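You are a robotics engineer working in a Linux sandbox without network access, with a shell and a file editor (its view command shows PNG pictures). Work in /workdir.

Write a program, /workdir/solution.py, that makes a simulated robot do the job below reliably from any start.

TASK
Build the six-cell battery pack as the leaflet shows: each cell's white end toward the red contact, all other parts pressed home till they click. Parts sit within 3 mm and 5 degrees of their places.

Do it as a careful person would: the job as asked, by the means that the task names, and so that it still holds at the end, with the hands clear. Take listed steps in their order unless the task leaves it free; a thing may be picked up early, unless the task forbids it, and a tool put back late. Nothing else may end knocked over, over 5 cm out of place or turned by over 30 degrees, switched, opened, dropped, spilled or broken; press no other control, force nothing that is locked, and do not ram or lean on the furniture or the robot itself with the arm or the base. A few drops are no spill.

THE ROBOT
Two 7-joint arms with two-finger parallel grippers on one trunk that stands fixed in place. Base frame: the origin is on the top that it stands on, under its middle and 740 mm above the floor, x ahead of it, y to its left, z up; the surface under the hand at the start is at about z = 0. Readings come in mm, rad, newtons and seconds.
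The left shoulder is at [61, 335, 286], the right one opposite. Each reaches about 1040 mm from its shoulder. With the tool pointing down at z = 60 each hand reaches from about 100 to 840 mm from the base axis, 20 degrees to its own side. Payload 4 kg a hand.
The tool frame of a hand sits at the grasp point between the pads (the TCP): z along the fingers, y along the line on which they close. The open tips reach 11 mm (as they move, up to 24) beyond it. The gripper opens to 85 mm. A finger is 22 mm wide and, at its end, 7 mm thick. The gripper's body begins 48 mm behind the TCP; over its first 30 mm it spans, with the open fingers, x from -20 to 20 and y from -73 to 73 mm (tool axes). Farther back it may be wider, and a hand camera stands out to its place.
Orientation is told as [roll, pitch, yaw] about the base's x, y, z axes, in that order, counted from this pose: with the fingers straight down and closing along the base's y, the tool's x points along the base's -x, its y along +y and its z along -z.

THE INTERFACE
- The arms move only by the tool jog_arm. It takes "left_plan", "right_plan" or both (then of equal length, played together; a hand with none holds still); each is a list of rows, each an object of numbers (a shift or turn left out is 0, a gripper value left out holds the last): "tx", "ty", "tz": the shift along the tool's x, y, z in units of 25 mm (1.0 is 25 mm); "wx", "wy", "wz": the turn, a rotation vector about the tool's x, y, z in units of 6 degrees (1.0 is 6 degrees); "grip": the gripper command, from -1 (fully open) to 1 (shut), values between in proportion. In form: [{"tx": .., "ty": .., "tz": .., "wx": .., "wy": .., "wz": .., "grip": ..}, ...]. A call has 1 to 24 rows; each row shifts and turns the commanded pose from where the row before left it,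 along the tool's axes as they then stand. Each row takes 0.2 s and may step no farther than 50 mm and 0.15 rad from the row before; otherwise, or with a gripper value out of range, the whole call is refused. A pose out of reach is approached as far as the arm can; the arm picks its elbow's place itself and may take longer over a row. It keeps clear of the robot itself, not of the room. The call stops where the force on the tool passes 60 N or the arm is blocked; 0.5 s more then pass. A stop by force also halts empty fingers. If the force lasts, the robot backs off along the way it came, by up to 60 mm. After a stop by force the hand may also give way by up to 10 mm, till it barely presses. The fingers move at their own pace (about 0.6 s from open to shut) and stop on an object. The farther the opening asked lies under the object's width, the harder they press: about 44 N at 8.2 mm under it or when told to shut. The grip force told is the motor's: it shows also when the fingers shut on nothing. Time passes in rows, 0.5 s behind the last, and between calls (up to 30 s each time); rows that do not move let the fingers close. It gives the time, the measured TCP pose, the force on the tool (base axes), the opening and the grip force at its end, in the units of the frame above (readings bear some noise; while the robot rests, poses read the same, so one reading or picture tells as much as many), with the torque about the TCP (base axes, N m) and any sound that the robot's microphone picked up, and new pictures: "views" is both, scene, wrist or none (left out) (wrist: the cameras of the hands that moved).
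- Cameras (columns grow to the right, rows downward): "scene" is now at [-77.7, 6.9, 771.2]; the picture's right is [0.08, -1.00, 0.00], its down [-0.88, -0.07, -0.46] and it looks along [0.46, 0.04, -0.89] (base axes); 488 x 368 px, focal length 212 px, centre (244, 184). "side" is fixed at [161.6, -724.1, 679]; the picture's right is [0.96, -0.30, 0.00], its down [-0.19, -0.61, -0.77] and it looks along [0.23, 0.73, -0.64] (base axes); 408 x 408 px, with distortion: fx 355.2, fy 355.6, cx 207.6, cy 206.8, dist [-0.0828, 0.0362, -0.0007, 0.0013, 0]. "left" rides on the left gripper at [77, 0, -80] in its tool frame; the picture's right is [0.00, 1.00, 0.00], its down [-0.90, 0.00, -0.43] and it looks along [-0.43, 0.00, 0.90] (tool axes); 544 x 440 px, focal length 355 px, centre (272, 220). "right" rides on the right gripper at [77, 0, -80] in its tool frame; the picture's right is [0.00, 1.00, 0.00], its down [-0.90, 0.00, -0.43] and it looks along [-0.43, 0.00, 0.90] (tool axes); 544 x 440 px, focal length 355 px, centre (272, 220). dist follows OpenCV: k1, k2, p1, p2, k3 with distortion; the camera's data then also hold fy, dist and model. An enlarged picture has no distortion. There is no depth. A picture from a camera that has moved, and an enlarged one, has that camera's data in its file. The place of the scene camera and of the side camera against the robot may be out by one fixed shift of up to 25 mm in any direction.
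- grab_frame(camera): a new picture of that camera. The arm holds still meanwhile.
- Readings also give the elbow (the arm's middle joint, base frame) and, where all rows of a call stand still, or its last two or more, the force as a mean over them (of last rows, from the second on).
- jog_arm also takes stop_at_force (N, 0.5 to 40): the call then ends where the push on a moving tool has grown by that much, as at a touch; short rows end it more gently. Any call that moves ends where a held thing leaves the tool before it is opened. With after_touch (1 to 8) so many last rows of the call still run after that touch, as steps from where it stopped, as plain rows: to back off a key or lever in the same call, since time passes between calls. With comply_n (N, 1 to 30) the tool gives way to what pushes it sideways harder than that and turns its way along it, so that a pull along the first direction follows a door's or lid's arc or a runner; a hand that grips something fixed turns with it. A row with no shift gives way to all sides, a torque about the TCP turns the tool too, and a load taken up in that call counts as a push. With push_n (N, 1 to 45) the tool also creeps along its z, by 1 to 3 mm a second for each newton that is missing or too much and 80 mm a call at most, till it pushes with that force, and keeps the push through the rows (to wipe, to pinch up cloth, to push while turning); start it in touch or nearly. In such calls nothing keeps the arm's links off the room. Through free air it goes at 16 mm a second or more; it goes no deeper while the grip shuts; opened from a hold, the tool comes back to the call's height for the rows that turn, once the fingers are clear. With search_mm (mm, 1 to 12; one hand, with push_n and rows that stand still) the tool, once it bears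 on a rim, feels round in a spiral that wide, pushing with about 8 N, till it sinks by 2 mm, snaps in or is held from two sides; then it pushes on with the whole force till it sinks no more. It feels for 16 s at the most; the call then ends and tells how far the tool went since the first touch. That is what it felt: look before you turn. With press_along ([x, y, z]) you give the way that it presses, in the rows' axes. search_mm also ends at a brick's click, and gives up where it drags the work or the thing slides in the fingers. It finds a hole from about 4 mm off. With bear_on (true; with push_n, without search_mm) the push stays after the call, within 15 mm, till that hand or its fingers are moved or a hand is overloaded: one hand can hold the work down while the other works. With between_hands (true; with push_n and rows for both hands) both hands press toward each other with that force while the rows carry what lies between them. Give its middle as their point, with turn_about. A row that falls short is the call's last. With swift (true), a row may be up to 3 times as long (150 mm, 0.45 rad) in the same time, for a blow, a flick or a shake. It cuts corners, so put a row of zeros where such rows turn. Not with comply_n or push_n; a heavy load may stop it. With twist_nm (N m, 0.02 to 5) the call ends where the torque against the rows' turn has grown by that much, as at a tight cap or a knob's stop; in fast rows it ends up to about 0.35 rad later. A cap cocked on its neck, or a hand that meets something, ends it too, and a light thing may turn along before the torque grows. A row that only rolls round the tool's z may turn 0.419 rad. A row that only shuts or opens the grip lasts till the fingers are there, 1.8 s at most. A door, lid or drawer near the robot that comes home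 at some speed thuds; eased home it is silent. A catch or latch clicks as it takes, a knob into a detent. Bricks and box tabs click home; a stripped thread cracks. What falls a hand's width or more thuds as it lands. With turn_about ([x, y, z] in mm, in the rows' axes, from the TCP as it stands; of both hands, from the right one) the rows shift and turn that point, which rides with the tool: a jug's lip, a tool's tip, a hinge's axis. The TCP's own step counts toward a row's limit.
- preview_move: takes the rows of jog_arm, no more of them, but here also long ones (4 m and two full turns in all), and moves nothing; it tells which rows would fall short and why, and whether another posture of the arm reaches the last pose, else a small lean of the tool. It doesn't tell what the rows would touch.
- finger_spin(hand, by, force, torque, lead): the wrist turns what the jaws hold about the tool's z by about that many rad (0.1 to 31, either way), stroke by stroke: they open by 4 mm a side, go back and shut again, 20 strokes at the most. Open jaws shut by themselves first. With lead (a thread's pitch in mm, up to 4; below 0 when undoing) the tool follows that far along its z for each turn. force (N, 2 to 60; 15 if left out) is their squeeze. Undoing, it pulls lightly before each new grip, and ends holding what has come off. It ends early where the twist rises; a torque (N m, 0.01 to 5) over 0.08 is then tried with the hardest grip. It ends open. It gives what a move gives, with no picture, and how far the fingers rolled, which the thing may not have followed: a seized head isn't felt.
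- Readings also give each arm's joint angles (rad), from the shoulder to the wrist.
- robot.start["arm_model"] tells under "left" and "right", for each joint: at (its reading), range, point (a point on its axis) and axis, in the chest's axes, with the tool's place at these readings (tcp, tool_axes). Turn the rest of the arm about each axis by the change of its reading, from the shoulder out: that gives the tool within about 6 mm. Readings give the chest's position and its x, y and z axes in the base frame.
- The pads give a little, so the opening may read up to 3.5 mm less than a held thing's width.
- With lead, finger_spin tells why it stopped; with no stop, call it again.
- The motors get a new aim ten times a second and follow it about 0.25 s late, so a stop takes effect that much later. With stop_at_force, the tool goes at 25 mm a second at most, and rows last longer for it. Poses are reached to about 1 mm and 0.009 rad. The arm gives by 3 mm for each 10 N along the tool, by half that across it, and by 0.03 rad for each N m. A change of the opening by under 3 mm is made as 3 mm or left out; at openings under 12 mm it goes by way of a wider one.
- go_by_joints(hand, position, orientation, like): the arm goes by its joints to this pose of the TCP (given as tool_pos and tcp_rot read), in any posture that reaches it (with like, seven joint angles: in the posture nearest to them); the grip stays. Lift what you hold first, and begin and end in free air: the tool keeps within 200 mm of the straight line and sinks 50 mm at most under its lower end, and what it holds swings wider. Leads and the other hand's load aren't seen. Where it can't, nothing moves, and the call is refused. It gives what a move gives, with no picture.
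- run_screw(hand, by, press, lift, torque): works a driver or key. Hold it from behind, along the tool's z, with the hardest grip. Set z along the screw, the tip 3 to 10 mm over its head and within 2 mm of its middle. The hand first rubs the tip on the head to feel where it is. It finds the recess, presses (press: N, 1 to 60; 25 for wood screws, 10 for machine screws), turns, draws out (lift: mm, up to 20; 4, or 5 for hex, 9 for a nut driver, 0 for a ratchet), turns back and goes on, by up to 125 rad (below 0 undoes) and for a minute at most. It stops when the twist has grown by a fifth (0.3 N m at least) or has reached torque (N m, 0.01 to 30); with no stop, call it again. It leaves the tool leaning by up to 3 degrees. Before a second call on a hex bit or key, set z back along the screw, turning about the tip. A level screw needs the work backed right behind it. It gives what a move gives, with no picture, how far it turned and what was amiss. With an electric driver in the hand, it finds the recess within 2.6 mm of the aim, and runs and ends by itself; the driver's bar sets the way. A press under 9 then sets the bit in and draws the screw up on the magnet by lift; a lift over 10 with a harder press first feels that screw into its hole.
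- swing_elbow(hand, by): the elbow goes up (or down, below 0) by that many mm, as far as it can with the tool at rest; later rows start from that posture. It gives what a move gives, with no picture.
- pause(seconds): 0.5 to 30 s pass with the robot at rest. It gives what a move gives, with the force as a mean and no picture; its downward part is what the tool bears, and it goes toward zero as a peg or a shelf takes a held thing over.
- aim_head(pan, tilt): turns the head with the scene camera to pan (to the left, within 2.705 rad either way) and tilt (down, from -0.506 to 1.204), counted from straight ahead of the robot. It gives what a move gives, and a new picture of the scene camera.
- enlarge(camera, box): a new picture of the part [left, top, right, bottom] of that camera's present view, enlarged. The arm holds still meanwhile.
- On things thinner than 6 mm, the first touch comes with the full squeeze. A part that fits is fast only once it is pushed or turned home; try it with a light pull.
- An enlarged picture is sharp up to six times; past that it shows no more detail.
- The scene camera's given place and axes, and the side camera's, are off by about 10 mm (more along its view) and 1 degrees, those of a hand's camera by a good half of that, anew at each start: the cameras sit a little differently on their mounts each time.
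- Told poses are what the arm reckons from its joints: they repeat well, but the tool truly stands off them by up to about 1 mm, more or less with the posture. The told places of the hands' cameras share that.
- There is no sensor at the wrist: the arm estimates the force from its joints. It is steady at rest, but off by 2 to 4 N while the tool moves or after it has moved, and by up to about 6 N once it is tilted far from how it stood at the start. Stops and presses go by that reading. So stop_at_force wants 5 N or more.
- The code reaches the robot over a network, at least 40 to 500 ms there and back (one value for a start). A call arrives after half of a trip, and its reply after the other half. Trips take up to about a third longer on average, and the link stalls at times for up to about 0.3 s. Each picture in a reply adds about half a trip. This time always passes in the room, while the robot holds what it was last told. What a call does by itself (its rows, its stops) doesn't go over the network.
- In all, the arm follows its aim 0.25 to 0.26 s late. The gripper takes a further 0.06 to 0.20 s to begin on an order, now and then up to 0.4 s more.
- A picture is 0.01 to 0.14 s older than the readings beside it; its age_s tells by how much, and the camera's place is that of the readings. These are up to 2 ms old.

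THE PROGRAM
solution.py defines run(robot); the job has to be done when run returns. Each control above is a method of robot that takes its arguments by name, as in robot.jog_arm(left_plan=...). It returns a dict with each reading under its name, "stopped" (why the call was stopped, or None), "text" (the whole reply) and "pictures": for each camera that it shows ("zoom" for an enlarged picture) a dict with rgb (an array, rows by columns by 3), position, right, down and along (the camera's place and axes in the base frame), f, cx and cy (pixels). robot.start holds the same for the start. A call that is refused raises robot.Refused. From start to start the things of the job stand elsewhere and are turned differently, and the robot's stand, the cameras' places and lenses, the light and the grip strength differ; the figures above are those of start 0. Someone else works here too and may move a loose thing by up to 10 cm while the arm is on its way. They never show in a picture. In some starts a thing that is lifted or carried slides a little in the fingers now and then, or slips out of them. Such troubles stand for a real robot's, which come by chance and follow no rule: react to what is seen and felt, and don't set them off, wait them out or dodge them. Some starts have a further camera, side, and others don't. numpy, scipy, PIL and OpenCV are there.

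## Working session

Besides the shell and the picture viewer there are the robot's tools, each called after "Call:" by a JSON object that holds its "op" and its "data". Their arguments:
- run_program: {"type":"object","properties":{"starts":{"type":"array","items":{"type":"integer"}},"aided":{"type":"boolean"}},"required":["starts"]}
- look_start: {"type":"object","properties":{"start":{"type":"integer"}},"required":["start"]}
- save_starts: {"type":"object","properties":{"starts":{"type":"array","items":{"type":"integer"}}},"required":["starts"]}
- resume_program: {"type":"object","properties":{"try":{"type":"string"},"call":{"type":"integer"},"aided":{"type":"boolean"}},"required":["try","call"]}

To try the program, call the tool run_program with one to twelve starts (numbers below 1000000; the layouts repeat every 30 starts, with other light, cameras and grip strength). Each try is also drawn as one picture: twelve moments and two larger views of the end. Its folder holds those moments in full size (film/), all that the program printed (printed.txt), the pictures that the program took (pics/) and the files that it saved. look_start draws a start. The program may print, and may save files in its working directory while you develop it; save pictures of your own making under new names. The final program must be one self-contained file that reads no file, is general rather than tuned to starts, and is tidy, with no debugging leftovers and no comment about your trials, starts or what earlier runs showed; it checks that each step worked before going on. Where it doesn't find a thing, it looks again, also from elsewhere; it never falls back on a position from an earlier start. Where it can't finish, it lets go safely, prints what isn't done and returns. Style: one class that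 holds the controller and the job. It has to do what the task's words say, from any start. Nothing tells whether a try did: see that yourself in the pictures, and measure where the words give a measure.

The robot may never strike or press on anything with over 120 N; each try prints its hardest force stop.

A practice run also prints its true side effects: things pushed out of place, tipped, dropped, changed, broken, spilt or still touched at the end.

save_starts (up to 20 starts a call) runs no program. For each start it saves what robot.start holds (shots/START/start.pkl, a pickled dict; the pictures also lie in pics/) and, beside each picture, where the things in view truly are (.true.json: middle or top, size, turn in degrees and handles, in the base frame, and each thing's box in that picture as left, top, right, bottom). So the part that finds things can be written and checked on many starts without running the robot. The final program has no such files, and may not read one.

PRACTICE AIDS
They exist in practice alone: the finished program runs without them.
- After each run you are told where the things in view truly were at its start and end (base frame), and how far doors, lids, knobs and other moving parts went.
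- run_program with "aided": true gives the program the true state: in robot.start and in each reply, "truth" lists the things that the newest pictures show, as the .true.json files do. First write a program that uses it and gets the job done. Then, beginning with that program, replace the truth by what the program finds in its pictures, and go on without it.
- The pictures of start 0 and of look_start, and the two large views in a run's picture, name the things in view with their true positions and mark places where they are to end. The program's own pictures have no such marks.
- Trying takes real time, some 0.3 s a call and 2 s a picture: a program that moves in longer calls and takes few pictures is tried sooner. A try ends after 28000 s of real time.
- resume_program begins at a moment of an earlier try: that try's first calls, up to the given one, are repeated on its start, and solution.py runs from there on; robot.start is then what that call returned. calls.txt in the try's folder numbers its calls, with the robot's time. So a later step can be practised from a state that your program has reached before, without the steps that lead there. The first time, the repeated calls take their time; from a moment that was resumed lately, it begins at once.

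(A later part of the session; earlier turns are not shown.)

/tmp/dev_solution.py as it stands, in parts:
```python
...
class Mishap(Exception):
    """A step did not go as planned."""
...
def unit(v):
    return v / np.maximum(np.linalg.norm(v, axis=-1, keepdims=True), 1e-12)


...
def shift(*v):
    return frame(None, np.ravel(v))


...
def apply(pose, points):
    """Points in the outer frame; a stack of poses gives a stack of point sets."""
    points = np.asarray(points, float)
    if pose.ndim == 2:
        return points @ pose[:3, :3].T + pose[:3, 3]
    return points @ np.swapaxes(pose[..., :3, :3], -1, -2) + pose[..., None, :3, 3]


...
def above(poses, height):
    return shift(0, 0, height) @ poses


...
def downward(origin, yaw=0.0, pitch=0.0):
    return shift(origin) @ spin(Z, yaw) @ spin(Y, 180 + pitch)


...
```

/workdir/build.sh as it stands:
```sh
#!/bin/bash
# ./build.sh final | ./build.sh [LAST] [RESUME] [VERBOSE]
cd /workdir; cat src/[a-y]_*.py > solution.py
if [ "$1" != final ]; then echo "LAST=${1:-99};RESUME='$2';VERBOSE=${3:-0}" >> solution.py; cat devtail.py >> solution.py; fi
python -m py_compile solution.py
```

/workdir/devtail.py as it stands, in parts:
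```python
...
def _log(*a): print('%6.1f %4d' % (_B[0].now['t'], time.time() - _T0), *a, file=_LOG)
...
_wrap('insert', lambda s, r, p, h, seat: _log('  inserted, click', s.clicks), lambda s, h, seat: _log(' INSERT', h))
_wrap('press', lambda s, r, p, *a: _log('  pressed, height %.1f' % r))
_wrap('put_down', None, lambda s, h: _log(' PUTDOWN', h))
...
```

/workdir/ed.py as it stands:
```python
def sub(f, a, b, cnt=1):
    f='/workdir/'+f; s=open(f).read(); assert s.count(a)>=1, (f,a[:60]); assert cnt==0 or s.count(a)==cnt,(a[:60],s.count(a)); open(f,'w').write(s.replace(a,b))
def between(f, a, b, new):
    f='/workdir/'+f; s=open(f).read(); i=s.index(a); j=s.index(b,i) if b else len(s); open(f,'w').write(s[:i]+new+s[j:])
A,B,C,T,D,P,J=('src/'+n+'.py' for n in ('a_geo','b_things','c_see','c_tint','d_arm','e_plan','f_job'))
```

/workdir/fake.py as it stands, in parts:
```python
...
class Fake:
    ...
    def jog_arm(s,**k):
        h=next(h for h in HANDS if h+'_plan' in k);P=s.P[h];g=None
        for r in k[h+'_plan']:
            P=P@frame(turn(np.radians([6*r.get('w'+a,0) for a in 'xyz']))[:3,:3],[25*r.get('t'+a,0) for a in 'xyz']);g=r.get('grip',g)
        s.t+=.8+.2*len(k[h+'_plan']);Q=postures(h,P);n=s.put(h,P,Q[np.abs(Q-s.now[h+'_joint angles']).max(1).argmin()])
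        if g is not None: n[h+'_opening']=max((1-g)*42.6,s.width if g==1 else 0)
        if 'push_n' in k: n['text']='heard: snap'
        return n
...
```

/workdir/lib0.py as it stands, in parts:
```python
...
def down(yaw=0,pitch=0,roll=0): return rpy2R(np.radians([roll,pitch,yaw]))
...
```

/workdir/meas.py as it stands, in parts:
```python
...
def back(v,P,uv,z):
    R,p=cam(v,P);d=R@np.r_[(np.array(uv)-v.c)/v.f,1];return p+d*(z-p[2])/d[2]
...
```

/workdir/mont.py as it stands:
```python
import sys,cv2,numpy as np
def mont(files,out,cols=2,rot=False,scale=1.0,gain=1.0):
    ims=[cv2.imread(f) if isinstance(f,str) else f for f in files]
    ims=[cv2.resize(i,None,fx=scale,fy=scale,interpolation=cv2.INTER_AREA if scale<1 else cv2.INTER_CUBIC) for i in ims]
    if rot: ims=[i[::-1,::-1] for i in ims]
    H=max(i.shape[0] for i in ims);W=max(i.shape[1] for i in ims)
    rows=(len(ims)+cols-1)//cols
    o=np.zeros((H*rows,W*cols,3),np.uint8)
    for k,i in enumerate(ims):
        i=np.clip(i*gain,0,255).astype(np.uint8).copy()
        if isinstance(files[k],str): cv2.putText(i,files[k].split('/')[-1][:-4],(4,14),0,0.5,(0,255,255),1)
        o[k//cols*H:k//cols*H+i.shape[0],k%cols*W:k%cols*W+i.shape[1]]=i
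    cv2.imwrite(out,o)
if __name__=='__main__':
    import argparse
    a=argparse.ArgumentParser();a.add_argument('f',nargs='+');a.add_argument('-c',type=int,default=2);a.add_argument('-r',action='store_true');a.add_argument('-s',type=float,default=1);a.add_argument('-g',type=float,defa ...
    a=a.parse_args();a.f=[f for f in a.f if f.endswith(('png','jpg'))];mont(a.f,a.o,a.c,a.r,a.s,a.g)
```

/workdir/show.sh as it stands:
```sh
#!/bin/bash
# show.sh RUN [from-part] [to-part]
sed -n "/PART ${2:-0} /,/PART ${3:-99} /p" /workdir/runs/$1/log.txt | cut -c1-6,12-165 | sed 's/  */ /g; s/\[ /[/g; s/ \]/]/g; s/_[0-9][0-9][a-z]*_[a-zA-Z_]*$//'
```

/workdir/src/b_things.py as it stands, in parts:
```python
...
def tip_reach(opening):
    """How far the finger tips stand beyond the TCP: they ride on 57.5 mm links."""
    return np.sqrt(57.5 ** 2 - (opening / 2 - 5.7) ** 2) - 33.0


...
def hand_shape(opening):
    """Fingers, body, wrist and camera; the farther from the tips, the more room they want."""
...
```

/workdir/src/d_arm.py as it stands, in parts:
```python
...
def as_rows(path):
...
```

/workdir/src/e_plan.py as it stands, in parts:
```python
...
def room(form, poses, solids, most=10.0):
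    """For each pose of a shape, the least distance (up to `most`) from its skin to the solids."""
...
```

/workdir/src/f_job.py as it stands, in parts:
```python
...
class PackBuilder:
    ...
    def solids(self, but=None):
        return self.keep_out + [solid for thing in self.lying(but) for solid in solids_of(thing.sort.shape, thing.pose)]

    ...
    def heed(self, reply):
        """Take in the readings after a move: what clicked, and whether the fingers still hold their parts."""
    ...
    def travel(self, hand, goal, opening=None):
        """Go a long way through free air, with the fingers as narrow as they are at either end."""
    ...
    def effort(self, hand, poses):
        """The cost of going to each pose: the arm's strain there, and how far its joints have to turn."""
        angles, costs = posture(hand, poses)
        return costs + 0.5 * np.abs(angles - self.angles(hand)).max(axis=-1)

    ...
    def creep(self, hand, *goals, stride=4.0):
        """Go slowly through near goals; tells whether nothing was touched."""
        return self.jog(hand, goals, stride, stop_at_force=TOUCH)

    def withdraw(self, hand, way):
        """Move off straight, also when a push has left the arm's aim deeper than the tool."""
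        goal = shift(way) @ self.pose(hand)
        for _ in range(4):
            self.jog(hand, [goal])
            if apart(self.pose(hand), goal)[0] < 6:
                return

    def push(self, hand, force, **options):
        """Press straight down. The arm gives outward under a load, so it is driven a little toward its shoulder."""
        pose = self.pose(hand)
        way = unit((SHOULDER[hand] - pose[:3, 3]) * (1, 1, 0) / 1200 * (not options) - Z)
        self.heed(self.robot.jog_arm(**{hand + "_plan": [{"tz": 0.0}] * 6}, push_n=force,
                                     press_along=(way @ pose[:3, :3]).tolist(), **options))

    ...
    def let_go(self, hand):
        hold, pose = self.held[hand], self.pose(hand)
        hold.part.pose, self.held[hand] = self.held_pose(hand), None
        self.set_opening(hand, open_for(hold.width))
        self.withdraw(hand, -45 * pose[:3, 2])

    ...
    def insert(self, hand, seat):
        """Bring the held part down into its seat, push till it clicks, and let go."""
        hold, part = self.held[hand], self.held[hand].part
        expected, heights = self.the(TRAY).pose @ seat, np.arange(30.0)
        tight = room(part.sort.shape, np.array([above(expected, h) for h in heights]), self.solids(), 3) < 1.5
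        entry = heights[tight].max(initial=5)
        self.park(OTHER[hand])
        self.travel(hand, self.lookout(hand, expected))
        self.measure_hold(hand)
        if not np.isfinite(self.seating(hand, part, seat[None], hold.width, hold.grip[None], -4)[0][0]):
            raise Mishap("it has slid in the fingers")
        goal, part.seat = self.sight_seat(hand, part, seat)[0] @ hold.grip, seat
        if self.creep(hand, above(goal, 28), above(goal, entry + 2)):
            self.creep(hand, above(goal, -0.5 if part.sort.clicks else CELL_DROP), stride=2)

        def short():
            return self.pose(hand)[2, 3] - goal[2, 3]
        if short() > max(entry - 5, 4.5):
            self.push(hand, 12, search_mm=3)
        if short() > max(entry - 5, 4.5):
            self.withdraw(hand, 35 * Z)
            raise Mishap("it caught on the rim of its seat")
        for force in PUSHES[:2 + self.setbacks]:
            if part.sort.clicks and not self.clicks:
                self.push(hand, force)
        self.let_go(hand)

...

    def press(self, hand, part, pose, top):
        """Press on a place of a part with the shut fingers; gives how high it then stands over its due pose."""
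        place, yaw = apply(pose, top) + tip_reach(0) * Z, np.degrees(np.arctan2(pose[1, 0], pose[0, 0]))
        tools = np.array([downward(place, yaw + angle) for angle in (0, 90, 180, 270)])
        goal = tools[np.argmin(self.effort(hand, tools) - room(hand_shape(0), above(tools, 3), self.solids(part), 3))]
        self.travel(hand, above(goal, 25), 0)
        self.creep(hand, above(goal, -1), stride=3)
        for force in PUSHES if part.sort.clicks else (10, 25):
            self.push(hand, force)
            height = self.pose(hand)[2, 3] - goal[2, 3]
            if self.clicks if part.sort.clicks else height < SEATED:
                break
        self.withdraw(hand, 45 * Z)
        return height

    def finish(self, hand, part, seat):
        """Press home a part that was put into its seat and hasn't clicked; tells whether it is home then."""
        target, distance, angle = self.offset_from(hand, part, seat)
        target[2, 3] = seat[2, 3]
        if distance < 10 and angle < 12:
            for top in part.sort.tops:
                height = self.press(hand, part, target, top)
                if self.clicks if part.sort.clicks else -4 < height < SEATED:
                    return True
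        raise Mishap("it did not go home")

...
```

```bash
cd /workdir && python - <<'EOF'
from ed import *
between(J, '    def push(self, hand, force, **options):', '    # ---- looking', '''    def push(self, hand, force, **options):
        """Press straight down. The arm gives outward under a load, so it is driven a little toward its shoulder;
        as far as the tool sinks, that is taken back."""
        pose = self.pose(hand)
        slant = (SHOULDER[hand] - pose[:3, 3]) * (1, 1, 0) / 1200 * (not options)
        self.heed(self.robot.jog_arm(**{hand + "_plan": [{"tz": 0.0}] * 6}, push_n=force,
                                     press_along=(unit(slant - Z) @ pose[:3, :3]).tolist(), **options))
        drift = slant * (pose[2, 3] - self.pose(hand)[2, 3])
        if np.linalg.norm(drift) > 0.5:
            self.heed(self.robot.jog_arm(**{hand + "_plan": as_rows([pose, shift(-drift) @ pose])}))

    def push_until(self, hand, forces, done):
        """Push harder and harder till it is done, then take the load off so that the hand won't spring aside."""
        if not done():
            any(self.push(hand, force) or done() for force in forces)
            self.push(hand, 1)

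''')
EOF
grep -n "def push" -A22 src/f_job.py | head -40; for s in 30 45; do ./show.sh 028_start$s 10 11 | head -30; done
```

```text
194:    def push(self, hand, force, **options):
195-        """Press straight down. The arm gives outward under a load, so it is driven a little toward its shoulder;
196-        as far as the tool sinks, that is taken back."""
197-        pose = self.pose(hand)
198-        slant = (SHOULDER[hand] - pose[:3, 3]) * (1, 1, 0) / 1200 * (not options)
199-        self.heed(self.robot.jog_arm(**{hand + "_plan": [{"tz": 0.0}] * 6}, push_n=force,
200-                                     press_along=(unit(slant - Z) @ pose[:3, :3]).tolist(), **options))
201-        drift = slant * (pose[2, 3] - self.pose(hand)[2, 3])
202-        if np.linalg.norm(drift) > 0.5:
203-            self.heed(self.robot.jog_arm(**{hand + "_plan": as_rows([pose, shift(-drift) @ pose])}))
204-
205:    def push_until(self, hand, forces, done):
206-        """Push harder and harder till it is done, then take the load off so that the hand won't spring aside."""
207-        if not done():
208-            any(self.push(hand, force) or done() for force in forces)
209-            self.push(hand, 1)
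210-
211-    # ---- looking
212-
213-    def view_of(self, hand, picture):
214-        view = make_view(picture)
215-        view.hand, view.opening, view.tool = hand, self.opening(hand), self.pose(hand)
216-        view.pose, view.screens = view.tool @ self.mount[hand], [(fingers_shape(view.opening), view.tool)]
217-        return view
218-
219-    def paint(self, view):
220-        label(view, self.mat[view.hand], [apply(pose, piece) for form, pose in view.screens for piece in form.solids])
221-        return view
222-
223-    def settle(self):
224-        self.heed(self.robot.pause(seconds=0.5))
225-
226-    def look(self, hand, points, margin=8):
227-        """A new picture of the hand's camera, enlarged to the points and `margin` mm round them."""
 973.6 PART 10 board
 991.9 relate [0.3 0. -0.6]
 991.9 locate True [568.3 43. 3.4 -0. -90. -0.] moved [4.7 12.4] sup 0.89 like 0.77 o066
 991.9 PICK right w 28.0 cost 3.5 tilt 0 tip [-3.2 0. 9.1] appr [-1. 0. -0.]
1017.3 refit r [-0.3 0.2 0.] [0. -0. 0.1] (89 89 82) o067
1022.1 MISHAP 68 Mishap('the fingers did not get hold of it') 
1039.0 relate [0.6 -0.1 -0.3]
1039.0 locate True [568.5 43.2 3.7 0.1 -90. 0.1] moved [0.4 0.1] sup 0.86 like 0.71 o069
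1039.0 PICK left w 28.0 cost 7.2 tilt 15 tip [2.9 0. 10.1] appr [-0.97 0. -0.26]
1050.8 refit l [-0.2 0. -0.] [0. 0. 0.1] (78 77 62) o070
1055.2 shut l 28.0
1059.4 hold l w 28.0 slide 0.0 moved [-0.6 -0.4 -0.4] [-0.3 -0.5 0.3] (77 78 75) o071
1059.4 HANDOVER from left w 8.0 cost 2.6 tip [0. -0. 16.] at [320. 8. 70.]
1078.6 refit r [0.7 -0.1 -0.5] [-0.2 -0.1 -0.4] (79 78 69) o072
1083.4 shut r 8.0
1094.5 hold r w 8.0 slide 0.0 moved [0.4 0.4 0.3] [0.3 0.9 -0.1] (59 60 75) o073
1094.5 INSERT right
1113.2 sight r [-0.3 -0. -0.5] [-0. -0.1 -0.] (73 73 67) o074
1117.9 cmd r {'push_n': 18} [419.3, 15.4, 59.1] F [-0.9, 0.5, 19.0] w 8.0 heard: snap
1123.6 inserted, click 1
1123.6 PART 11 thermal switch
 933.1 PART 10 board
 959.7 relate [0.5 -0.8 -0.1]
 959.7 locate True [570.7 -77.4 3.9 125.1 4.7 -125.1] moved [2. 1.8] sup 0.75 like 0.75 o061
 959.7 PICK left w 28.0 cost 3.8 tilt 0 tip [3.2 0. 9.1] appr [1. 0. 0.]
 981.6 refit l [-0.2 0.4 -0.] [0. -0. -0.] (78 77 63) o062
 986.6 MISHAP 63 Mishap('the fingers did not get hold of it') 
 996.3 relate [0.1 -0.3 0.1]
 996.3 locate True [570.8 -77.6 5. 131.2 4.6 -118.9] moved [1.1 5.7] sup 0.87 like 0.74 o064
 996.3 PICK left w 28.0 cost 7.5 tilt 21 tip [-2.9 0. 10.1] appr [0.97 0. -0.26]
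1009.2 refit l [-0.1 0.6 -0.] [0.1 0. 0.2] (71 71 71) o065
1014.1 shut l 28.1
1018.6 hold l w 28.0 slide 0.0 moved [0.1 0.5 0.1] [-0.2 -0.5 0.] (80 82 81) o066
1018.6 HANDOVER from left w 8.0 cost 2.9 tip [0. -0. 16.] at [320. 170. 122.]
1036.6 refit r [-1.1 -0.3 0.5] [-1.9 0.3 0.] (64 75 65) o067
1041.7 shut r 8.2
1050.3 hold r w 8.0 slide 0.0 moved [0.2 0.3 0.1] [-0.3 1.3 0.1] (83 83 72) o068
1050.3 INSERT right
1066.9 sight r [-0.5 -0.3 -0.3] [0.1 -0.1 -0.] (80 76 79) o069
1071.8 cmd r {'push_n': 18} [418.8, 15.1, 59.8] F [-1.1, 0.6, 19.8] w 8.2 heard: snap
1078.0 inserted, click 1
1078.0 PART 11 thermal switch
```

```bash
cd /workdir && awk '$2>1014 && $2<1026' runs/028_start30/calls.txt; awk '$2>979 && $2<990' runs/028_start45/calls.txt; grep -n "push" src/f_job.py; ls runs/028_start30 | grep -E "o06[6-9]|mishap"
```

```text
545 1015.0 s go_by_joints
546 1016.1 s jog_arm
547 1017.3 s pause
548 1017.5 s enlarge
549 1020.6 s jog_arm
550 1022.1 s jog_arm
512 980.4 s jog_arm
513 981.6 s pause
514 981.9 s enlarge
515 985.1 s jog_arm
516 986.6 s jog_arm
517 988.5 s go_by_joints
187:        """Move off straight, also when a push has left the arm's aim deeper than the tool."""
194:    def push(self, hand, force, **options):
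199:        self.heed(self.robot.jog_arm(**{hand + "_plan": [{"tz": 0.0}] * 6}, push_n=force,
205:    def push_until(self, hand, forces, done):
208:            any(self.push(hand, force) or done() for force in forces)
209:            self.push(hand, 1)
706:        """Bring the held part down into its seat, push till it clicks, and let go."""
723:            self.push(hand, 12, search_mm=3)
729:                self.push(hand, force)
752:            self.push(hand, force)
mishap040.pkl
mishap068.pkl
o066_10boa_locate.jpg
o066_10boa_locate.pkl
o067_10boa_refit.jpg
o069_10boa_locate.jpg
o069_10boa_locate.pkl
```

```bash
cd /workdir && python - <<'EOF'
from ed import *
sub(J, '''        for force in PUSHES[:2 + self.setbacks]:
            if part.sort.clicks and not self.clicks:
                self.push(hand, force)
        self.let_go(hand)''', '''        if part.sort.clicks and not self.clicks:
            self.push_until(hand, PUSHES[:2 + self.setbacks], lambda: self.clicks)
        self.let_go(hand)''')
between(J, '    def push_until(self, hand, forces, done):', '    # ---- looking', '''    def push_until(self, hand, forces, done):
        """Push harder and harder till it is done; tells whether it is. The load is then taken off, so that the hand
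        won't spring aside as it leaves."""
        for force in forces:
            self.push(hand, force)
            success = done()
            if success:
                break
        self.push(hand, 1)
        return success

''')
between(J, '    def press(self, hand, part, pose, top):', '    def finish(self', '''    def press(self, hand, part, pose, top):
        """Press on a place of a part with the shut fingers; tells whether it clicked, or a cell lies deep enough."""
        place, yaw = apply(pose, top) + tip_reach(0) * Z, np.degrees(np.arctan2(pose[1, 0], pose[0, 0]))
        tools = np.array([downward(place, yaw + angle) for angle in (0, 90, 180, 270)])
        goal = tools[np.argmin(self.effort(hand, tools) - room(hand_shape(0), above(tools, 3), self.solids(part), 3))]
        self.travel(hand, above(goal, 25), 0)
        self.creep(hand, above(goal, -1), stride=3)
        if part.sort.clicks:
            home = self.push_until(hand, PUSHES, lambda: self.clicks)
        else:
            home = self.push_until(hand, (10, 25), lambda: -4 < self.pose(hand)[2, 3] - goal[2, 3] < SEATED)
        self.withdraw(hand, 45 * Z)
        return home

''')
sub(J, '''        if distance < 10 and angle < 12:
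            for top in part.sort.tops:
                height = self.press(hand, part, target, top)
                if self.clicks if part.sort.clicks else -4 < height < SEATED:
                    return True
        raise Mishap("it did not go home")''', '''        if distance < 10 and angle < 12 and any(self.press(hand, part, target, top) for top in part.sort.tops):
            return True
        raise Mishap("it did not go home")''')
sub('devtail.py', "_log('  pressed, height %.1f' % r)", "_log('  pressed', r)")
EOF
./build.sh "[10,13,14,15]" "" 1; grep -n "tops" src/b_things.py | head
```

```text
18:    stops = mirrored([block((111.1, 113.6), (13, 24), (13, 21), top=1)], Y)
25:                       WOOD: jig + [block(pm(155), pm(46), (0, 10))], RED: stops, YELLOW: socket,
26:                       BLUE: [s * flip for s in stops], WHITE: [s * flip for s in socket]},
80:def kind(name, form, paint, rests=UPRIGHT, heights=(0,), guises=UPRIGHT, axis=None, pinches=(), tops=(), clicks=True):
82:    looking much the same, `axis` is that of a round thing, and `tops` are the places to press it home by."""
84:                  pinches=pinches, tops=tops, clicks=clicks)
89:    return kind(name, bridge_shape(paint), paint, LYING, guises=[np.eye(4), spin(X, 180)], tops=[9.5 * Z],
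96:                tops=[9.5 * Z], pinches=[pinch(X, *box, 150), pinch(Y, *box, 60), pinch(Z, *box, 60)])
103:    return kind("board", form, PCB, LYING + UPRIGHT, (0, 8.3), guises=[np.eye(4), spin(Y, 180, 6.5 * Z)], tops=[25 * Z],
109:    return kind("pin", shape(0.7, {ORANGE: [head, shaft]}), ORANGE, LYING[:1], axis=Z, tops=[8 * Z],
```

Call:
{"op": "run_program", "data": {"starts": [30,45,47]}}

```text
start 30: the program ran to its end; ended at 511 s after 262 calls; force stops 0; side effects: none; picture: runs/031_start30/film.png
truly, at the start (base frame, mm): lithium cell middle [288.0, 392.0, 17.0], turned -100.0 degrees; lithium cell middle [336.0, 383.0, 17.0], turned 80.0 degrees; lithium cell middle [383.0, 375.0, 17.0], turned -100.0 degrees; lithium cell middle [272.0, 301.0, 17.0], turned 80.0 degrees; lithium cell middle [319.0, 293.0, 17.0], turned 80.0 degrees; lithium cell middle [366.0, 284.0, 17.0], turned -100.0 degrees; blue contact bridge middle [566.0, -324.0, 3.0], turned -169.0 degrees; red contact bridge middle [582.0, -256.0, 3.0], turned 129.0 degrees; white contact bridge middle [210.0, -235.0, 3.0], turned 169.0 degrees; white contact bridge middle [286.0, -267.0, 3.0], turned 91.0 degrees; protection board middle [556.0, 43.0, 4.0], turned -90.0 degrees; yellow fuse middle [190.0, 93.0, 3.0], turned -97.0 degrees; white thermal switch middle [294.0, -321.0, 3.0], turned -170.0 degrees; battery lid middle [314.0, 4.0, 7.0], turned -87.0 degrees; locking pin middle [513.0, -196.0, 7.0], turned 152.0 degrees; battery shell middle [420.0, 15.0, 21.0], turned -90.0 degrees
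truly, at the end (base frame, mm): lithium cell middle [288.0, 392.0, 17.0], turned -100.0 degrees; lithium cell middle [336.0, 383.0, 17.0], turned 80.0 degrees; lithium cell middle [383.0, 375.0, 17.0], turned -100.0 degrees; lithium cell middle [272.0, 301.0, 17.0], turned 80.0 degrees; lithium cell middle [319.0, 293.0, 17.0], turned 80.0 degrees; lithium cell middle [366.0, 284.0, 17.0], turned -100.0 degrees; blue contact bridge middle [566.0, -324.0, 3.0], turned -169.0 degrees; red contact bridge middle [582.0, -256.0, 3.0], turned 129.0 degrees; white contact bridge middle [210.0, -235.0, 3.0], turned 169.0 degrees; white contact bridge middle [286.0, -267.0, 3.0], turned 91.0 degrees; protection board middle [420.0, 15.0, 31.0], turned -90.0 degrees; yellow fuse middle [190.0, 93.0, 3.0], turned -97.0 degrees; white thermal switch middle [294.0, -321.0, 3.0], turned -170.0 degrees; battery lid middle [420.0, 15.0, 29.0], turned -90.0 degrees; locking pin middle [420.0, 146.0, 34.0], turned 136.0 degrees; locking pin middle [419.0, -116.0, 34.0], turned 81.0 degrees
4 placed; board: the fingers did not get hold of it; The pack is built. real 354

start 45: the program ran to its end; ended at 560 s after 283 calls; force stops 0; side effects: none; picture: runs/031_start45/film.png
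truly, at the start (base frame, mm): lithium cell middle [272.0, 375.0, 17.0], turned -129.0 degrees; lithium cell middle [309.0, 345.0, 17.0], turned 51.0 degrees; lithium cell middle [347.0, 315.0, 17.0], turned -129.0 degrees; lithium cell middle [214.0, 304.0, 17.0], turned 51.0 degrees; lithium cell middle [251.0, 274.0, 17.0], turned 51.0 degrees; lithium cell middle [289.0, 243.0, 17.0], turned -129.0 degrees; blue contact bridge middle [460.0, -156.0, 3.0], turned -104.0 degrees; red contact bridge middle [356.0, -160.0, 3.0], turned 65.0 degrees; white contact bridge middle [623.0, -244.0, 3.0], turned 55.0 degrees; white contact bridge middle [312.0, -44.0, 3.0], turned -145.0 degrees; protection board middle [558.0, -79.0, 4.0], turned -86.0 degrees; yellow fuse middle [553.0, -230.0, 3.0], turned 17.0 degrees; white thermal switch middle [209.0, 83.0, 3.0], turned -165.0 degrees; battery lid middle [253.0, -187.0, 7.0], turned -82.0 degrees; locking pin middle [406.0, -172.0, 7.0], turned -104.0 degrees; locking pin middle [537.0, -322.0, 7.0], turned -142.0 degrees
truly, at the end (base frame, mm): lithium cell middle [272.0, 375.0, 17.0], turned -129.0 degrees; lithium cell middle [309.0, 345.0, 17.0], turned 51.0 degrees; lithium cell middle [347.0, 315.0, 17.0], turned -129.0 degrees; lithium cell middle [214.0, 304.0, 17.0], turned 51.0 degrees; lithium cell middle [251.0, 274.0, 17.0], turned 51.0 degrees; lithium cell middle [289.0, 243.0, 17.0], turned -129.0 degrees; blue contact bridge middle [460.0, -156.0, 3.0], turned -104.0 degrees; red contact bridge middle [356.0, -160.0, 3.0], turned 65.0 degrees; white contact bridge middle [623.0, -244.0, 3.0], turned 55.0 degrees; white contact bridge middle [312.0, -44.0, 3.0], turned -145.0 degrees; protection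 board middle [420.0, 15.0, 31.0], turned 90.0 degrees; yellow fuse middle [553.0, -230.0, 3.0], turned 17.0 degrees; white thermal switch middle [209.0, 83.0, 3.0], turned -165.0 degrees; battery lid middle [420.0, 15.0, 29.0], turned -90.0 degrees; locking pin middle [420.0, 146.0, 34.0], turned -134.0 degrees; locking pin middle [420.0, -116.0, 34.0], turned -95.0 degrees
4 placed; board: the fingers did not get hold of it; The pack is built. real 377

start 47: the program ran to its end; ended at 484 s after 229 calls; force stops 0; side effects: none; picture: runs/031_start47/film.png
truly, at the start (base frame, mm): lithium cell middle [261.0, 317.0, 17.0], turned -81.0 degrees; lithium cell middle [308.0, 324.0, 17.0], turned 99.0 degrees; lithium cell middle [356.0, 331.0, 17.0], turned -81.0 degrees; lithium cell middle [275.0, 226.0, 17.0], turned 99.0 degrees; lithium cell middle [322.0, 233.0, 17.0], turned 99.0 degrees; lithium cell middle [370.0, 240.0, 17.0], turned -81.0 degrees; blue contact bridge middle [476.0, -138.0, 9.0], turned 0.0 degrees; red contact bridge middle [590.0, -389.0, 3.0], turned 138.0 degrees; white contact bridge middle [253.0, -208.0, 3.0], turned 43.0 degrees; white contact bridge middle [327.0, -196.0, 3.0], turned 58.0 degrees; protection board middle [518.0, 66.0, 21.0], turned -92.0 degrees; yellow fuse middle [522.0, -132.0, 3.0], turned 6.0 degrees; white thermal switch middle [601.0, -327.0, 3.0], turned 0.0 degrees; battery lid middle [304.0, 4.0, 7.0], turned -81.0 degrees; locking pin middle [268.0, -381.0, 7.0], turned -173.0 degrees; locking pin middle [178.0, -82.0, 7.0], turned 146.0 degrees
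truly, at the end (base frame, mm): lithium cell middle [261.0, 317.0, 17.0], turned -81.0 degrees; lithium cell middle [308.0, 324.0, 17.0], turned 99.0 degrees; lithium cell middle [356.0, 331.0, 17.0], turned -81.0 degrees; lithium cell middle [275.0, 226.0, 17.0], turned 99.0 degrees; lithium cell middle [322.0, 233.0, 17.0], turned 99.0 degrees; lithium cell middle [370.0, 240.0, 17.0], turned -81.0 degrees; blue contact bridge middle [476.0, -138.0, 9.0], turned 0.0 degrees; red contact bridge middle [590.0, -389.0, 3.0], turned 138.0 degrees; white contact bridge middle [253.0, -208.0, 3.0], turned 43.0 degrees; white contact bridge middle [327.0, -196.0, 3.0], turned 58.0 degrees; protection board middle [421.0, -36.0, 31.0], turned 90.0 degrees; yellow fuse middle [522.0, -132.0, 3.0], turned 6.0 degrees; white thermal switch middle [601.0, -327.0, 3.0], turned 0.0 degrees; battery lid middle [421.0, -36.0, 29.0], turned -90.0 degrees; locking pin middle [421.0, -167.0, 34.0], turned -15.0 degrees; locking pin middle [421.0, 95.0, 34.0], turned -80.0 degrees
4 placed; The pack is built. real 342
```

```bash
cd /workdir && grep -B9 -A1 MISHAP runs/031_start30/log.txt | cut -c1-170; grep -B7 MISHAP runs/031_start45/log.txt | cut -c1-170; for s in 30 45 47; do echo == $s; grep -A5 "push_n" runs/031_start$s/log.txt | grep -E "cmd|--" | cut -c1-6,16-140 | tail -22; done
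```

```text
 105.6   70   locate True [568.3  42.7   3.2  -0.1 -90.   -0.1] moved [10.3 19.5] sup 0.79 like 0.76 o001_00boa_locate
 105.6   72  PICK right w 28.0 cost 3.5 tilt 0 tip [-3.2  0.   9.1] appr [-1.  0. -0.]
 105.6   74      cmd r  [555.8, 68.3, 148.2] F [-0.2, 0.8, 0.6] w 34.8
 109.6   76      cmd r  [559.1, 43.0, 64.0] F [-0.6, 0.9, 1.7] w 34.8
 115.6   76    go r [559.  43.  64.] tilt 0 q [ 0.6  1.  -0.   1.1  0.   1.1  2.5] dq 0.0
 116.8   77   refit r [0.  0.4 0. ] [-0. -0.  0.] (86 86 86) o002_00boa_refit
 116.8   79      cmd r  [559.5, 43.4, 28.1] F [-2.0, 0.0, 8.2] w 35.2
 120.1   79    creep r True [-0.3  0.3 -4.1 -0.   0.1 -0.1]
 120.1   79      cmd r  [559.1, 42.8, 64.2] F [-0.3, -0.2, -0.4] w 34.8
 121.5   79 MISHAP 3 Mishap('the fingers did not get hold of it') 
 121.5   81      cmd r  [289.2, -463.4, 356.9] F [0.8, 1.0, -0.2] w 34.8
 121.7   78    go l [236. 331. 509.] tilt 1 q [ 0.1 -0.3  0.1  1.4  0.   2.   0.6] dq 0.0
 121.7   80      cmd l  [561.5, -78.6, 64.2] F [-1.3, 0.3, 0.6] w 33.9
 127.6   80    go l [562. -79.  64.] tilt 0 q [ 0.7  1.  -0.   1.   0.   1.1  2.4] dq 0.0
 128.9   81   refit l [0.3 0.3 0. ] [-0. -0. -0.] (81 79 65) o002_00boa_refit
 128.9   83      cmd l  [561.6, -77.4, 28.4] F [-1.2, -1.9, 2.9] w 33.9 stopped in row 11 (left hand): the force on the tool changed
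 132.7   83    creep l False [ 0.1  0.6 -4.2 -0.  -0.1 -0.1]
 132.7   84      cmd l  [561.5, -77.6, 68.8] F [-1.1, -0.3, -1.1] w 33.9
 134.2   84 MISHAP 3 Mishap('the fingers did not get hold of it') 
== 30
 284.7  cmd l  [420.6, 9.3, 43.7] F [-0.5, 0.9, 31.4] w 60.0
 285.6  cmd l {'push_n': 1} [420.9, 9.0, 44.2] F [-0.1, 0.0, 0.0] w 60.0
 287.5  cmd l  [421.6, 8.8, 43.5] F [-0.3, -0.2, -0.3] w 66.5
 288.6  cmd l  [421.8, 9.4, 89.0] F [-1.0, 0.1, -1.0] w 66.5
 291.3  cmd l  [271.9, -219.3, 75.2] F [-0.5, -0.7, 0.1] w 66.5
--
 374.8  cmd r {'push_n': 18} [420.1, -116.4, 66.0] F [-0.6, 0.7, 19.4] w 12.8
 376.6  cmd r {'push_n': 30} [420.2, -116.2, 60.8] F [1.9, 0.0, 29.9] w 12.8 heard: snap
 378.5  cmd r  [420.0, -116.1, 59.9] F [-0.1, -0.1, 29.5] w 12.8
 379.4  cmd r {'push_n': 1} [420.1, -116.2, 61.4] F [0.6, 0.1, 0.9] w 12.8
 381.3  cmd r  [420.2, -116.1, 61.4] F [0.4, 0.2, 0.8] w 12.8
 382.1  cmd r  [420.1, -116.1, 61.4] F [0.7, 0.2, 0.9] w 19.2
 383.7  cmd r  [419.5, -116.5, 108.7] F [0.7, 1.5, 1.2] w 19.2
--
 481.6  cmd l {'push_n': 12, 'search_mm': 3} [417.9, 147.9, 66.6] F [-0.9, -0.8, -0.8] w 12.5 the left tool went since the first to
 495.4  cmd l {'push_n': 18} [417.7, 148.0, 66.1] F [-2.0, 0.0, 19.4] w 12.5
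 497.3  cmd l {'push_n': 30} [418.1, 147.6, 61.0] F [1.0, -0.4, 31.0] w 12.8 heard: snap
 499.2  cmd l  [418.1, 147.7, 60.4] F [-0.1, -0.8, 31.1] w 12.8
 500.1  cmd l {'push_n': 1} [418.4, 147.5, 60.4] F [1.6, -2.2, 0.4] w 12.8
 502.0  cmd l  [417.9, 148.0, 60.4] F [0.4, -0.2, 0.0] w 19.5
 503.6  cmd l  [416.2, 150.2, 105.1] F [0.3, -0.8, -1.5] w 19.5
 505.0  cmd l  [256.9, 340.0, 355.0] F [0.4, -0.2, -1.3] w 19.5
== 45
 284.6  cmd l {'push_n': 1} [421.1, 9.5, 45.6] F [-1.3, 2.8, 3.9] w 60.1
 286.5  cmd l  [421.1, 9.5, 45.7] F [-1.0, 1.3, 2.9] w 60.1
 287.5  cmd l  [422.3, 8.4, 46.8] F [-0.3, 0.3, 1.5] w 66.3
 288.6  cmd l  [421.7, 9.1, 92.1] F [-1.1, 0.4, -1.4] w 66.3
--
 397.7  cmd l {'push_n': 18} [420.2, -115.7, 66.8] F [1.1, -2.6, 16.2] w 12.9
 399.6  cmd l  [420.3, -115.7, 66.7] F [0.1, -1.0, 17.4] w 12.9
 400.6  cmd l {'push_n': 30} [420.2, -114.8, 61.5] F [3.2, -6.0, 28.9] w 12.9 heard: snap
 402.5  cmd l  [420.3, -114.9, 61.4] F [1.9, -3.6, 30.1] w 12.9
 403.5  cmd l {'push_n': 1} [420.6, -115.4, 61.4] F [-1.5, 0.5, 3.2] w 12.9
 405.4  cmd l  [420.8, -115.4, 60.2] F [-2.5, 0.3, 0.4] w 19.1
 406.6  cmd l  [420.5, -115.4, 105.1] F [-2.7, -0.6, -0.3] w 19.1
 409.5  cmd l  [406.4, -164.0, 76.8] F [-1.3, 0.7, 0.0] w 19.1
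--
 544.7  cmd r {'push_n': 18} [418.3, 145.7, 66.5] F [2.4, 3.4, 16.6] w 12.5
 546.6  cmd r  [418.3, 145.7, 66.5] F [2.4, 3.4, 16.6] w 12.5
 547.6  cmd r {'push_n': 30} [418.1, 145.0, 61.7] F [3.8, 5.4, 28.6] w 12.5 heard: snap
 549.5  cmd r  [418.2, 145.1, 61.6] F [2.6, 3.8, 29.3] w 12.5
 550.5  cmd r {'push_n': 1} [418.9, 146.3, 61.6] F [-0.4, -2.1, 2.8] w 12.5
 552.4  cmd r  [418.8, 146.3, 60.5] F [0.3, -1.2, 1.4] w 19.1
 553.6  cmd r  [418.5, 145.8, 105.8] F [0.0, -0.3, -0.8] w 19.1
 555.1  cmd r  [279.9, -499.4, 319.7] F [0.3, 0.1, -0.3] w 19.1
== 47
 333.7  cmd l  [413.2, -165.1, 65.2] F [0.1, -0.8, 17.5] w 12.5
 334.7  cmd l {'push_n': 30} [412.6, -164.1, 60.9] F [3.4, -5.1, 30.0] w 12.5 heard: snap
 336.7  cmd l  [412.7, -164.3, 60.8] F [1.4, -1.5, 30.9] w 12.5
 337.7  cmd l {'push_n': 1} [413.8, -165.8, 61.0] F [-0.8, 2.7, 4.7] w 12.5
 339.7  cmd l  [414.2, -165.8, 59.1] F [0.5, 0.5, 0.9] w 19.2
 340.9  cmd l  [413.9, -165.3, 102.5] F [-1.3, 1.0, -1.3] w 19.2
 343.9  cmd l  [145.5, -69.0, 49.7] F [-0.6, 0.6, 0.1] w 19.2
--
 434.9  cmd r {'push_n': 12, 'search_mm': 3} [419.5, 94.3, 66.6] F [2.4, 6.1, 7.2] w 12.7 the right tool went since the first touch
 452.3  cmd r {'push_n': 18} [419.1, 93.3, 66.3] F [2.8, 4.6, 16.6] w 12.7
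 454.4  cmd r {'push_n': 30} [418.6, 92.8, 65.2] F [3.7, 5.7, 29.1] w 12.7
 456.4  cmd r  [418.6, 92.9, 65.1] F [3.7, 5.8, 29.1] w 12.7
 457.5  cmd r {'push_n': 1} [419.4, 93.3, 65.4] F [0.8, 4.2, 0.9] w 12.7
 459.6  cmd r  [420.0, 92.0, 65.5] F [2.4, -0.2, -0.4] w 19.2
 460.8  cmd r  [419.4, 91.7, 110.8] F [-0.5, 0.8, -0.5] w 19.6
--
 469.9  cmd r {'push_n': 18} [418.8, 95.0, 72.0] F [2.0, 1.6, 18.7] w 0.0
 471.9  cmd r {'push_n': 30} [417.8, 94.8, 67.9] F [3.5, 4.7, 29.9] w 0.0 heard: snap
 473.9  cmd r  [418.2, 95.0, 67.8] F [2.6, 2.6, 30.4] w 0.0
 475.0  cmd r {'push_n': 1} [419.6, 95.6, 68.2] F [2.7, 0.7, 1.4] w 0.0
 477.0  cmd r  [419.4, 95.8, 114.1] F [0.7, 0.8, 1.1] w 0.0
 478.6  cmd r  [279.3, -500.3, 319.8] F [1.8, 0.5, 1.3] w 0.0
```

```bash
cd /workdir && python mont.py runs/031_start30/o001_00boa_locate.jpg runs/031_start45/o001_00boa_locate.jpg -c 1 -s 1; sed -n 1,135p src/b_things.py
```

```text
# --------------------------------------------------------------------------
# The things of the job, each in its own frame
# --------------------------------------------------------------------------

UNSEEN, MAT, WOOD, ORANGE, RED, BLUE, YELLOW, GREEN, PCB, WHITE, GREY, BLACK, METAL, PAPER, TAKEN = range(15)


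def tray_shape():
    """Tray in its wooden jig: x toward the red end, z from the bench."""
    def wall(outer, inner, ends, foot, top):
        rim = inner + np.sign(outer - inner)
        return np.array([(u, v, z) for v in ends for u, z in
                         ((outer, foot), (outer, top), (rim, top), (inner, top - 1), (inner, foot))], float)
    swap, flip = [1, 0, 2], np.array([-1, 1, 1])
    ribs = [block(xs, pm(1.5, 6.3), (13, 21), top=1) for xs in ((20, 32.8), (39.2, 52), (92, 104.8))]
    stops = mirrored([block((111.1, 113.6), (13, 24), (13, 21), top=1)], Y)
    socket = mirrored([wall(12.3, 9.9, pm(3.45, 119.5), 13, 19)[:, swap]], Y) + [
        wall(125.3, 122.95, pm(12.3), 13, 19), wall(113.7, 116.05, pm(12.3), 13, 19)]
    end = [wall(140, 137, pm(27), 10, 22), lathe([(5.5, 13), (5.5, 32.2)], 24) + 131 * X]
    tray = [block(pm(139), pm(29), (10, 13))] + mirrored([wall(30, 27, pm(140), 10, 22)[:, swap]], Y)
    jig = mirrored([block((116.5, 140), (30.5, 40.5), (10, 17)), block((140.5, 150.5), (6.5, 40.5), (10, 17))], X, Y)
    return shape(2.5, {GREY: tray + mirrored(end, X) + mirrored(ribs, X, Y),
                       WOOD: jig + [block(pm(155), pm(46), (0, 10))], RED: stops, YELLOW: socket,
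                       BLUE: [s * flip for s in stops], WHITE: [s * flip for s in socket]},
                 {BLACK: mirrored([lathe([(2.8, 32.2), (2.8, 32.26)], 24) + 131 * X], X)})


def bridge_shape(paint):
    wings = mirrored([block(pm(2.7), (1.6, 26.2), (-4.5, 9.5), top=0.8)], Y)
    return shape(1.2, {paint: wings + [block(pm(2.7), pm(26.2), (-9.5, -4.5), bottom=0.8)]},
                 {METAL: mirrored([block(pm(2.76), (12.4, 22.4), (-5.5, 4.5))], Y)})


def cell_shape():
    body, band = (lathe(profile)[:, [2, 0, 1]] for profile in
                  ([(8.3, -32.5), (9.1, -31.7), (9.1, 22.5)], [(9.1, 22.5), (9.1, 31.7), (8.3, 32.5)]))
    return shape(1.5, {GREEN: [body], WHITE: [band]})


def lid_shape():
    def label(x, length, width):
        return block(pm(length, x), pm(width), (13, 13.06))
    return shape(2.5, {GREY: [block(pm(140), pm(30), (0, 13))]},
                 {WHITE: [label(-68, 42, 17)], YELLOW: [label(68, 42, 11)],
                  METAL: [label(0, 14.9, 4.9), label(-131, 2.9, 2.9), label(131, 2.9, 2.9)]})


def rack_shape():
    cradles = [block(pm(5, x), pm(1.5, y + side), (8, 13))
               for x in (-70, -22, 22, 70) for y in (-48, 0, 48) for side in (-10.5, 10.5)]
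    return shape(4.0, {WOOD: [block(pm(90), pm(68), (0, 8))] + cradles})


def leaflet_shape():
    """A card tent, known by the foot of its front and the mat round it."""
    def across(section):
        return np.array([(x, y, z) for x in pm(210) for y, z in section], float)
    apron = [block(pm(250), (-122, -97), (0, 0.1))] + mirrored([block((211, 250), (-97, -50), (0, 0.1))], X)
    form = shape(8.0, {UNSEEN: [across([(-96.5, 0), (96.5, 0), (0, 265)])]},
                 {PAPER: [across([(-96.6, 0), (-96.4, 0), (-67.5, 80)])], MAT: apron})
    shown = form.paints != UNSEEN
    form.spots, form.normals, form.paints = form.spots[shown], form.normals[shown], form.paints[shown]
    form.middle, form.area = np.array([0, -93.0, 10]), form.area * shown.mean()
    return form


UPRIGHT = [np.eye(4)]
LYING = [spin(Y, 90), spin(Y, -90)]
HALF_TURN = [np.eye(4), spin(Z, 180)]


def pinch(closing, xs, ys, zs, enough):
    """Two opposite faces of a box that the pads may take; `enough` mm2 of them make a firm hold."""
    low, high = np.array([xs, ys, zs], float).T
    return Record(closing=closing, middle=(low + high) / 2, size=high - low, width=(high - low) @ closing, enough=enough)


def kind(name, form, paint, rests=UPRIGHT, heights=(0,), guises=UPRIGHT, axis=None, pinches=(), tops=(), clicks=True):
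    """`rests` are the ways it may lie and `heights` the levels it may lie on. `guises` are turns that leave it
    looking much the same, `axis` is that of a round thing, and `tops` are the places to press it home by."""
    return Record(name=name, shape=form, paint=paint, rests=rests, heights=heights, guises=guises, axis=axis,
                  pinches=pinches, tops=tops, clicks=clicks)


def bridge_kind(name, paint):
    box = pm(2.7), pm(26.2), pm(9.5)
    return kind(name, bridge_shape(paint), paint, LYING, guises=[np.eye(4), spin(X, 180)], tops=[9.5 * Z],
                pinches=[pinch(X, *box, 170), pinch(Y, *box, 70), pinch(Z, *box, 110)])


def fuse_kind(name, paint):
    box = pm(3), pm(9.5), pm(9.5)
    return kind(name, shape(0.8, {paint: [block(*box, 0.8, 0.8)]}), paint, LYING, guises=[np.eye(4), spin(X, 90)],
                tops=[9.5 * Z], pinches=[pinch(X, *box, 150), pinch(Y, *box, 60), pinch(Z, *box, 60)])


def board_kind():
    sheet, connector = (pm(1.1), pm(110), (0, 13)), (pm(4), pm(14), (8, 25))
    form = shape(1.2, {PCB: [block(*sheet)], BLACK: [block(*connector, top=1.2)]},
                 {WOOD: [block(pm(2.2), pm(9.5), (25, 25.3))]}, 40)
    return kind("board", form, PCB, LYING + UPRIGHT, (0, 8.3), guises=[np.eye(4), spin(Y, 180, 6.5 * Z)], tops=[25 * Z],
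                pinches=[pinch(X, *connector, 200), pinch(Y, *connector, 70), pinch(Z, *sheet, 90)])


def pin_kind():
    head, shaft = lathe([(6.5, 0), (6.5, 7.2), (5.7, 8)]), lathe([(1.5, -12), (2.5, -11), (2.5, 0)], 24)
    return kind("pin", shape(0.7, {ORANGE: [head, shaft]}), ORANGE, LYING[:1], axis=Z, tops=[8 * Z],
                guises=[np.eye(4), spin(X, 180, -2 * Z)],
                pinches=[pinch(Y, pm(2.5), pm(6.5), (0, 7.2), 32), pinch(X, pm(6.5), pm(2.5), (0, 7.2), 32),
                         pinch(Y, pm(3), pm(2.5), (-11, 0), 45)])


TRAY = kind("tray", tray_shape(), GREY, guises=HALF_TURN)
BLOCK = kind("contact block", shape(4.0, {WOOD: [block(pm(80), pm(68), (0, 16))]}), WOOD)
HOLDER = kind("board holder", shape(4.0, {WOOD: [block(pm(120), pm(18), (0, 12))]}), WOOD)
RACK = kind("cell rack", rack_shape(), WOOD)
RAIL = kind("rail", shape(6.0, {ORANGE: [block(pm(272), pm(7.5), (0, 18))]}), ORANGE)
LEAFLET = kind("leaflet", leaflet_shape(), WHITE)
TRUNK = kind("trunk", shape(20.0, {UNSEEN: [lathe([(47, 0), (47, 22)], 12), block(pm(24), pm(24), (0, 740))] + [
    lathe([(49, 0), (49, 340)], 12) + (60, y, 0) for y in (330, -330)]}), UNSEEN)

RED_BRIDGE, BLUE_BRIDGE = bridge_kind("red bridge", RED), bridge_kind("blue bridge", BLUE)
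WHITE_BRIDGE = bridge_kind("white bridge", WHITE)
FUSE, SWITCH = fuse_kind("yellow fuse", YELLOW), fuse_kind("thermal switch", WHITE)
BOARD, PIN = board_kind(), pin_kind()
CELL = kind("cell", cell_shape(), GREEN, UPRIGHT, (8,), HALF_TURN, X, [pinch(Y, pm(31), pm(9.1), pm(3.2), 95)],
            [9.1 * Z], clicks=False)
LID = kind("lid", lid_shape(), GREY, guises=HALF_TURN, pinches=[pinch(Y, pm(140), pm(30), (0, 13), 220)],
           tops=[(x, 0, 13) for x in (40, -100, 100)])


def leaflet_steps():
    """The leaflet's steps in order: a kind of part, and the equally good poses it may have in the tray."""
```

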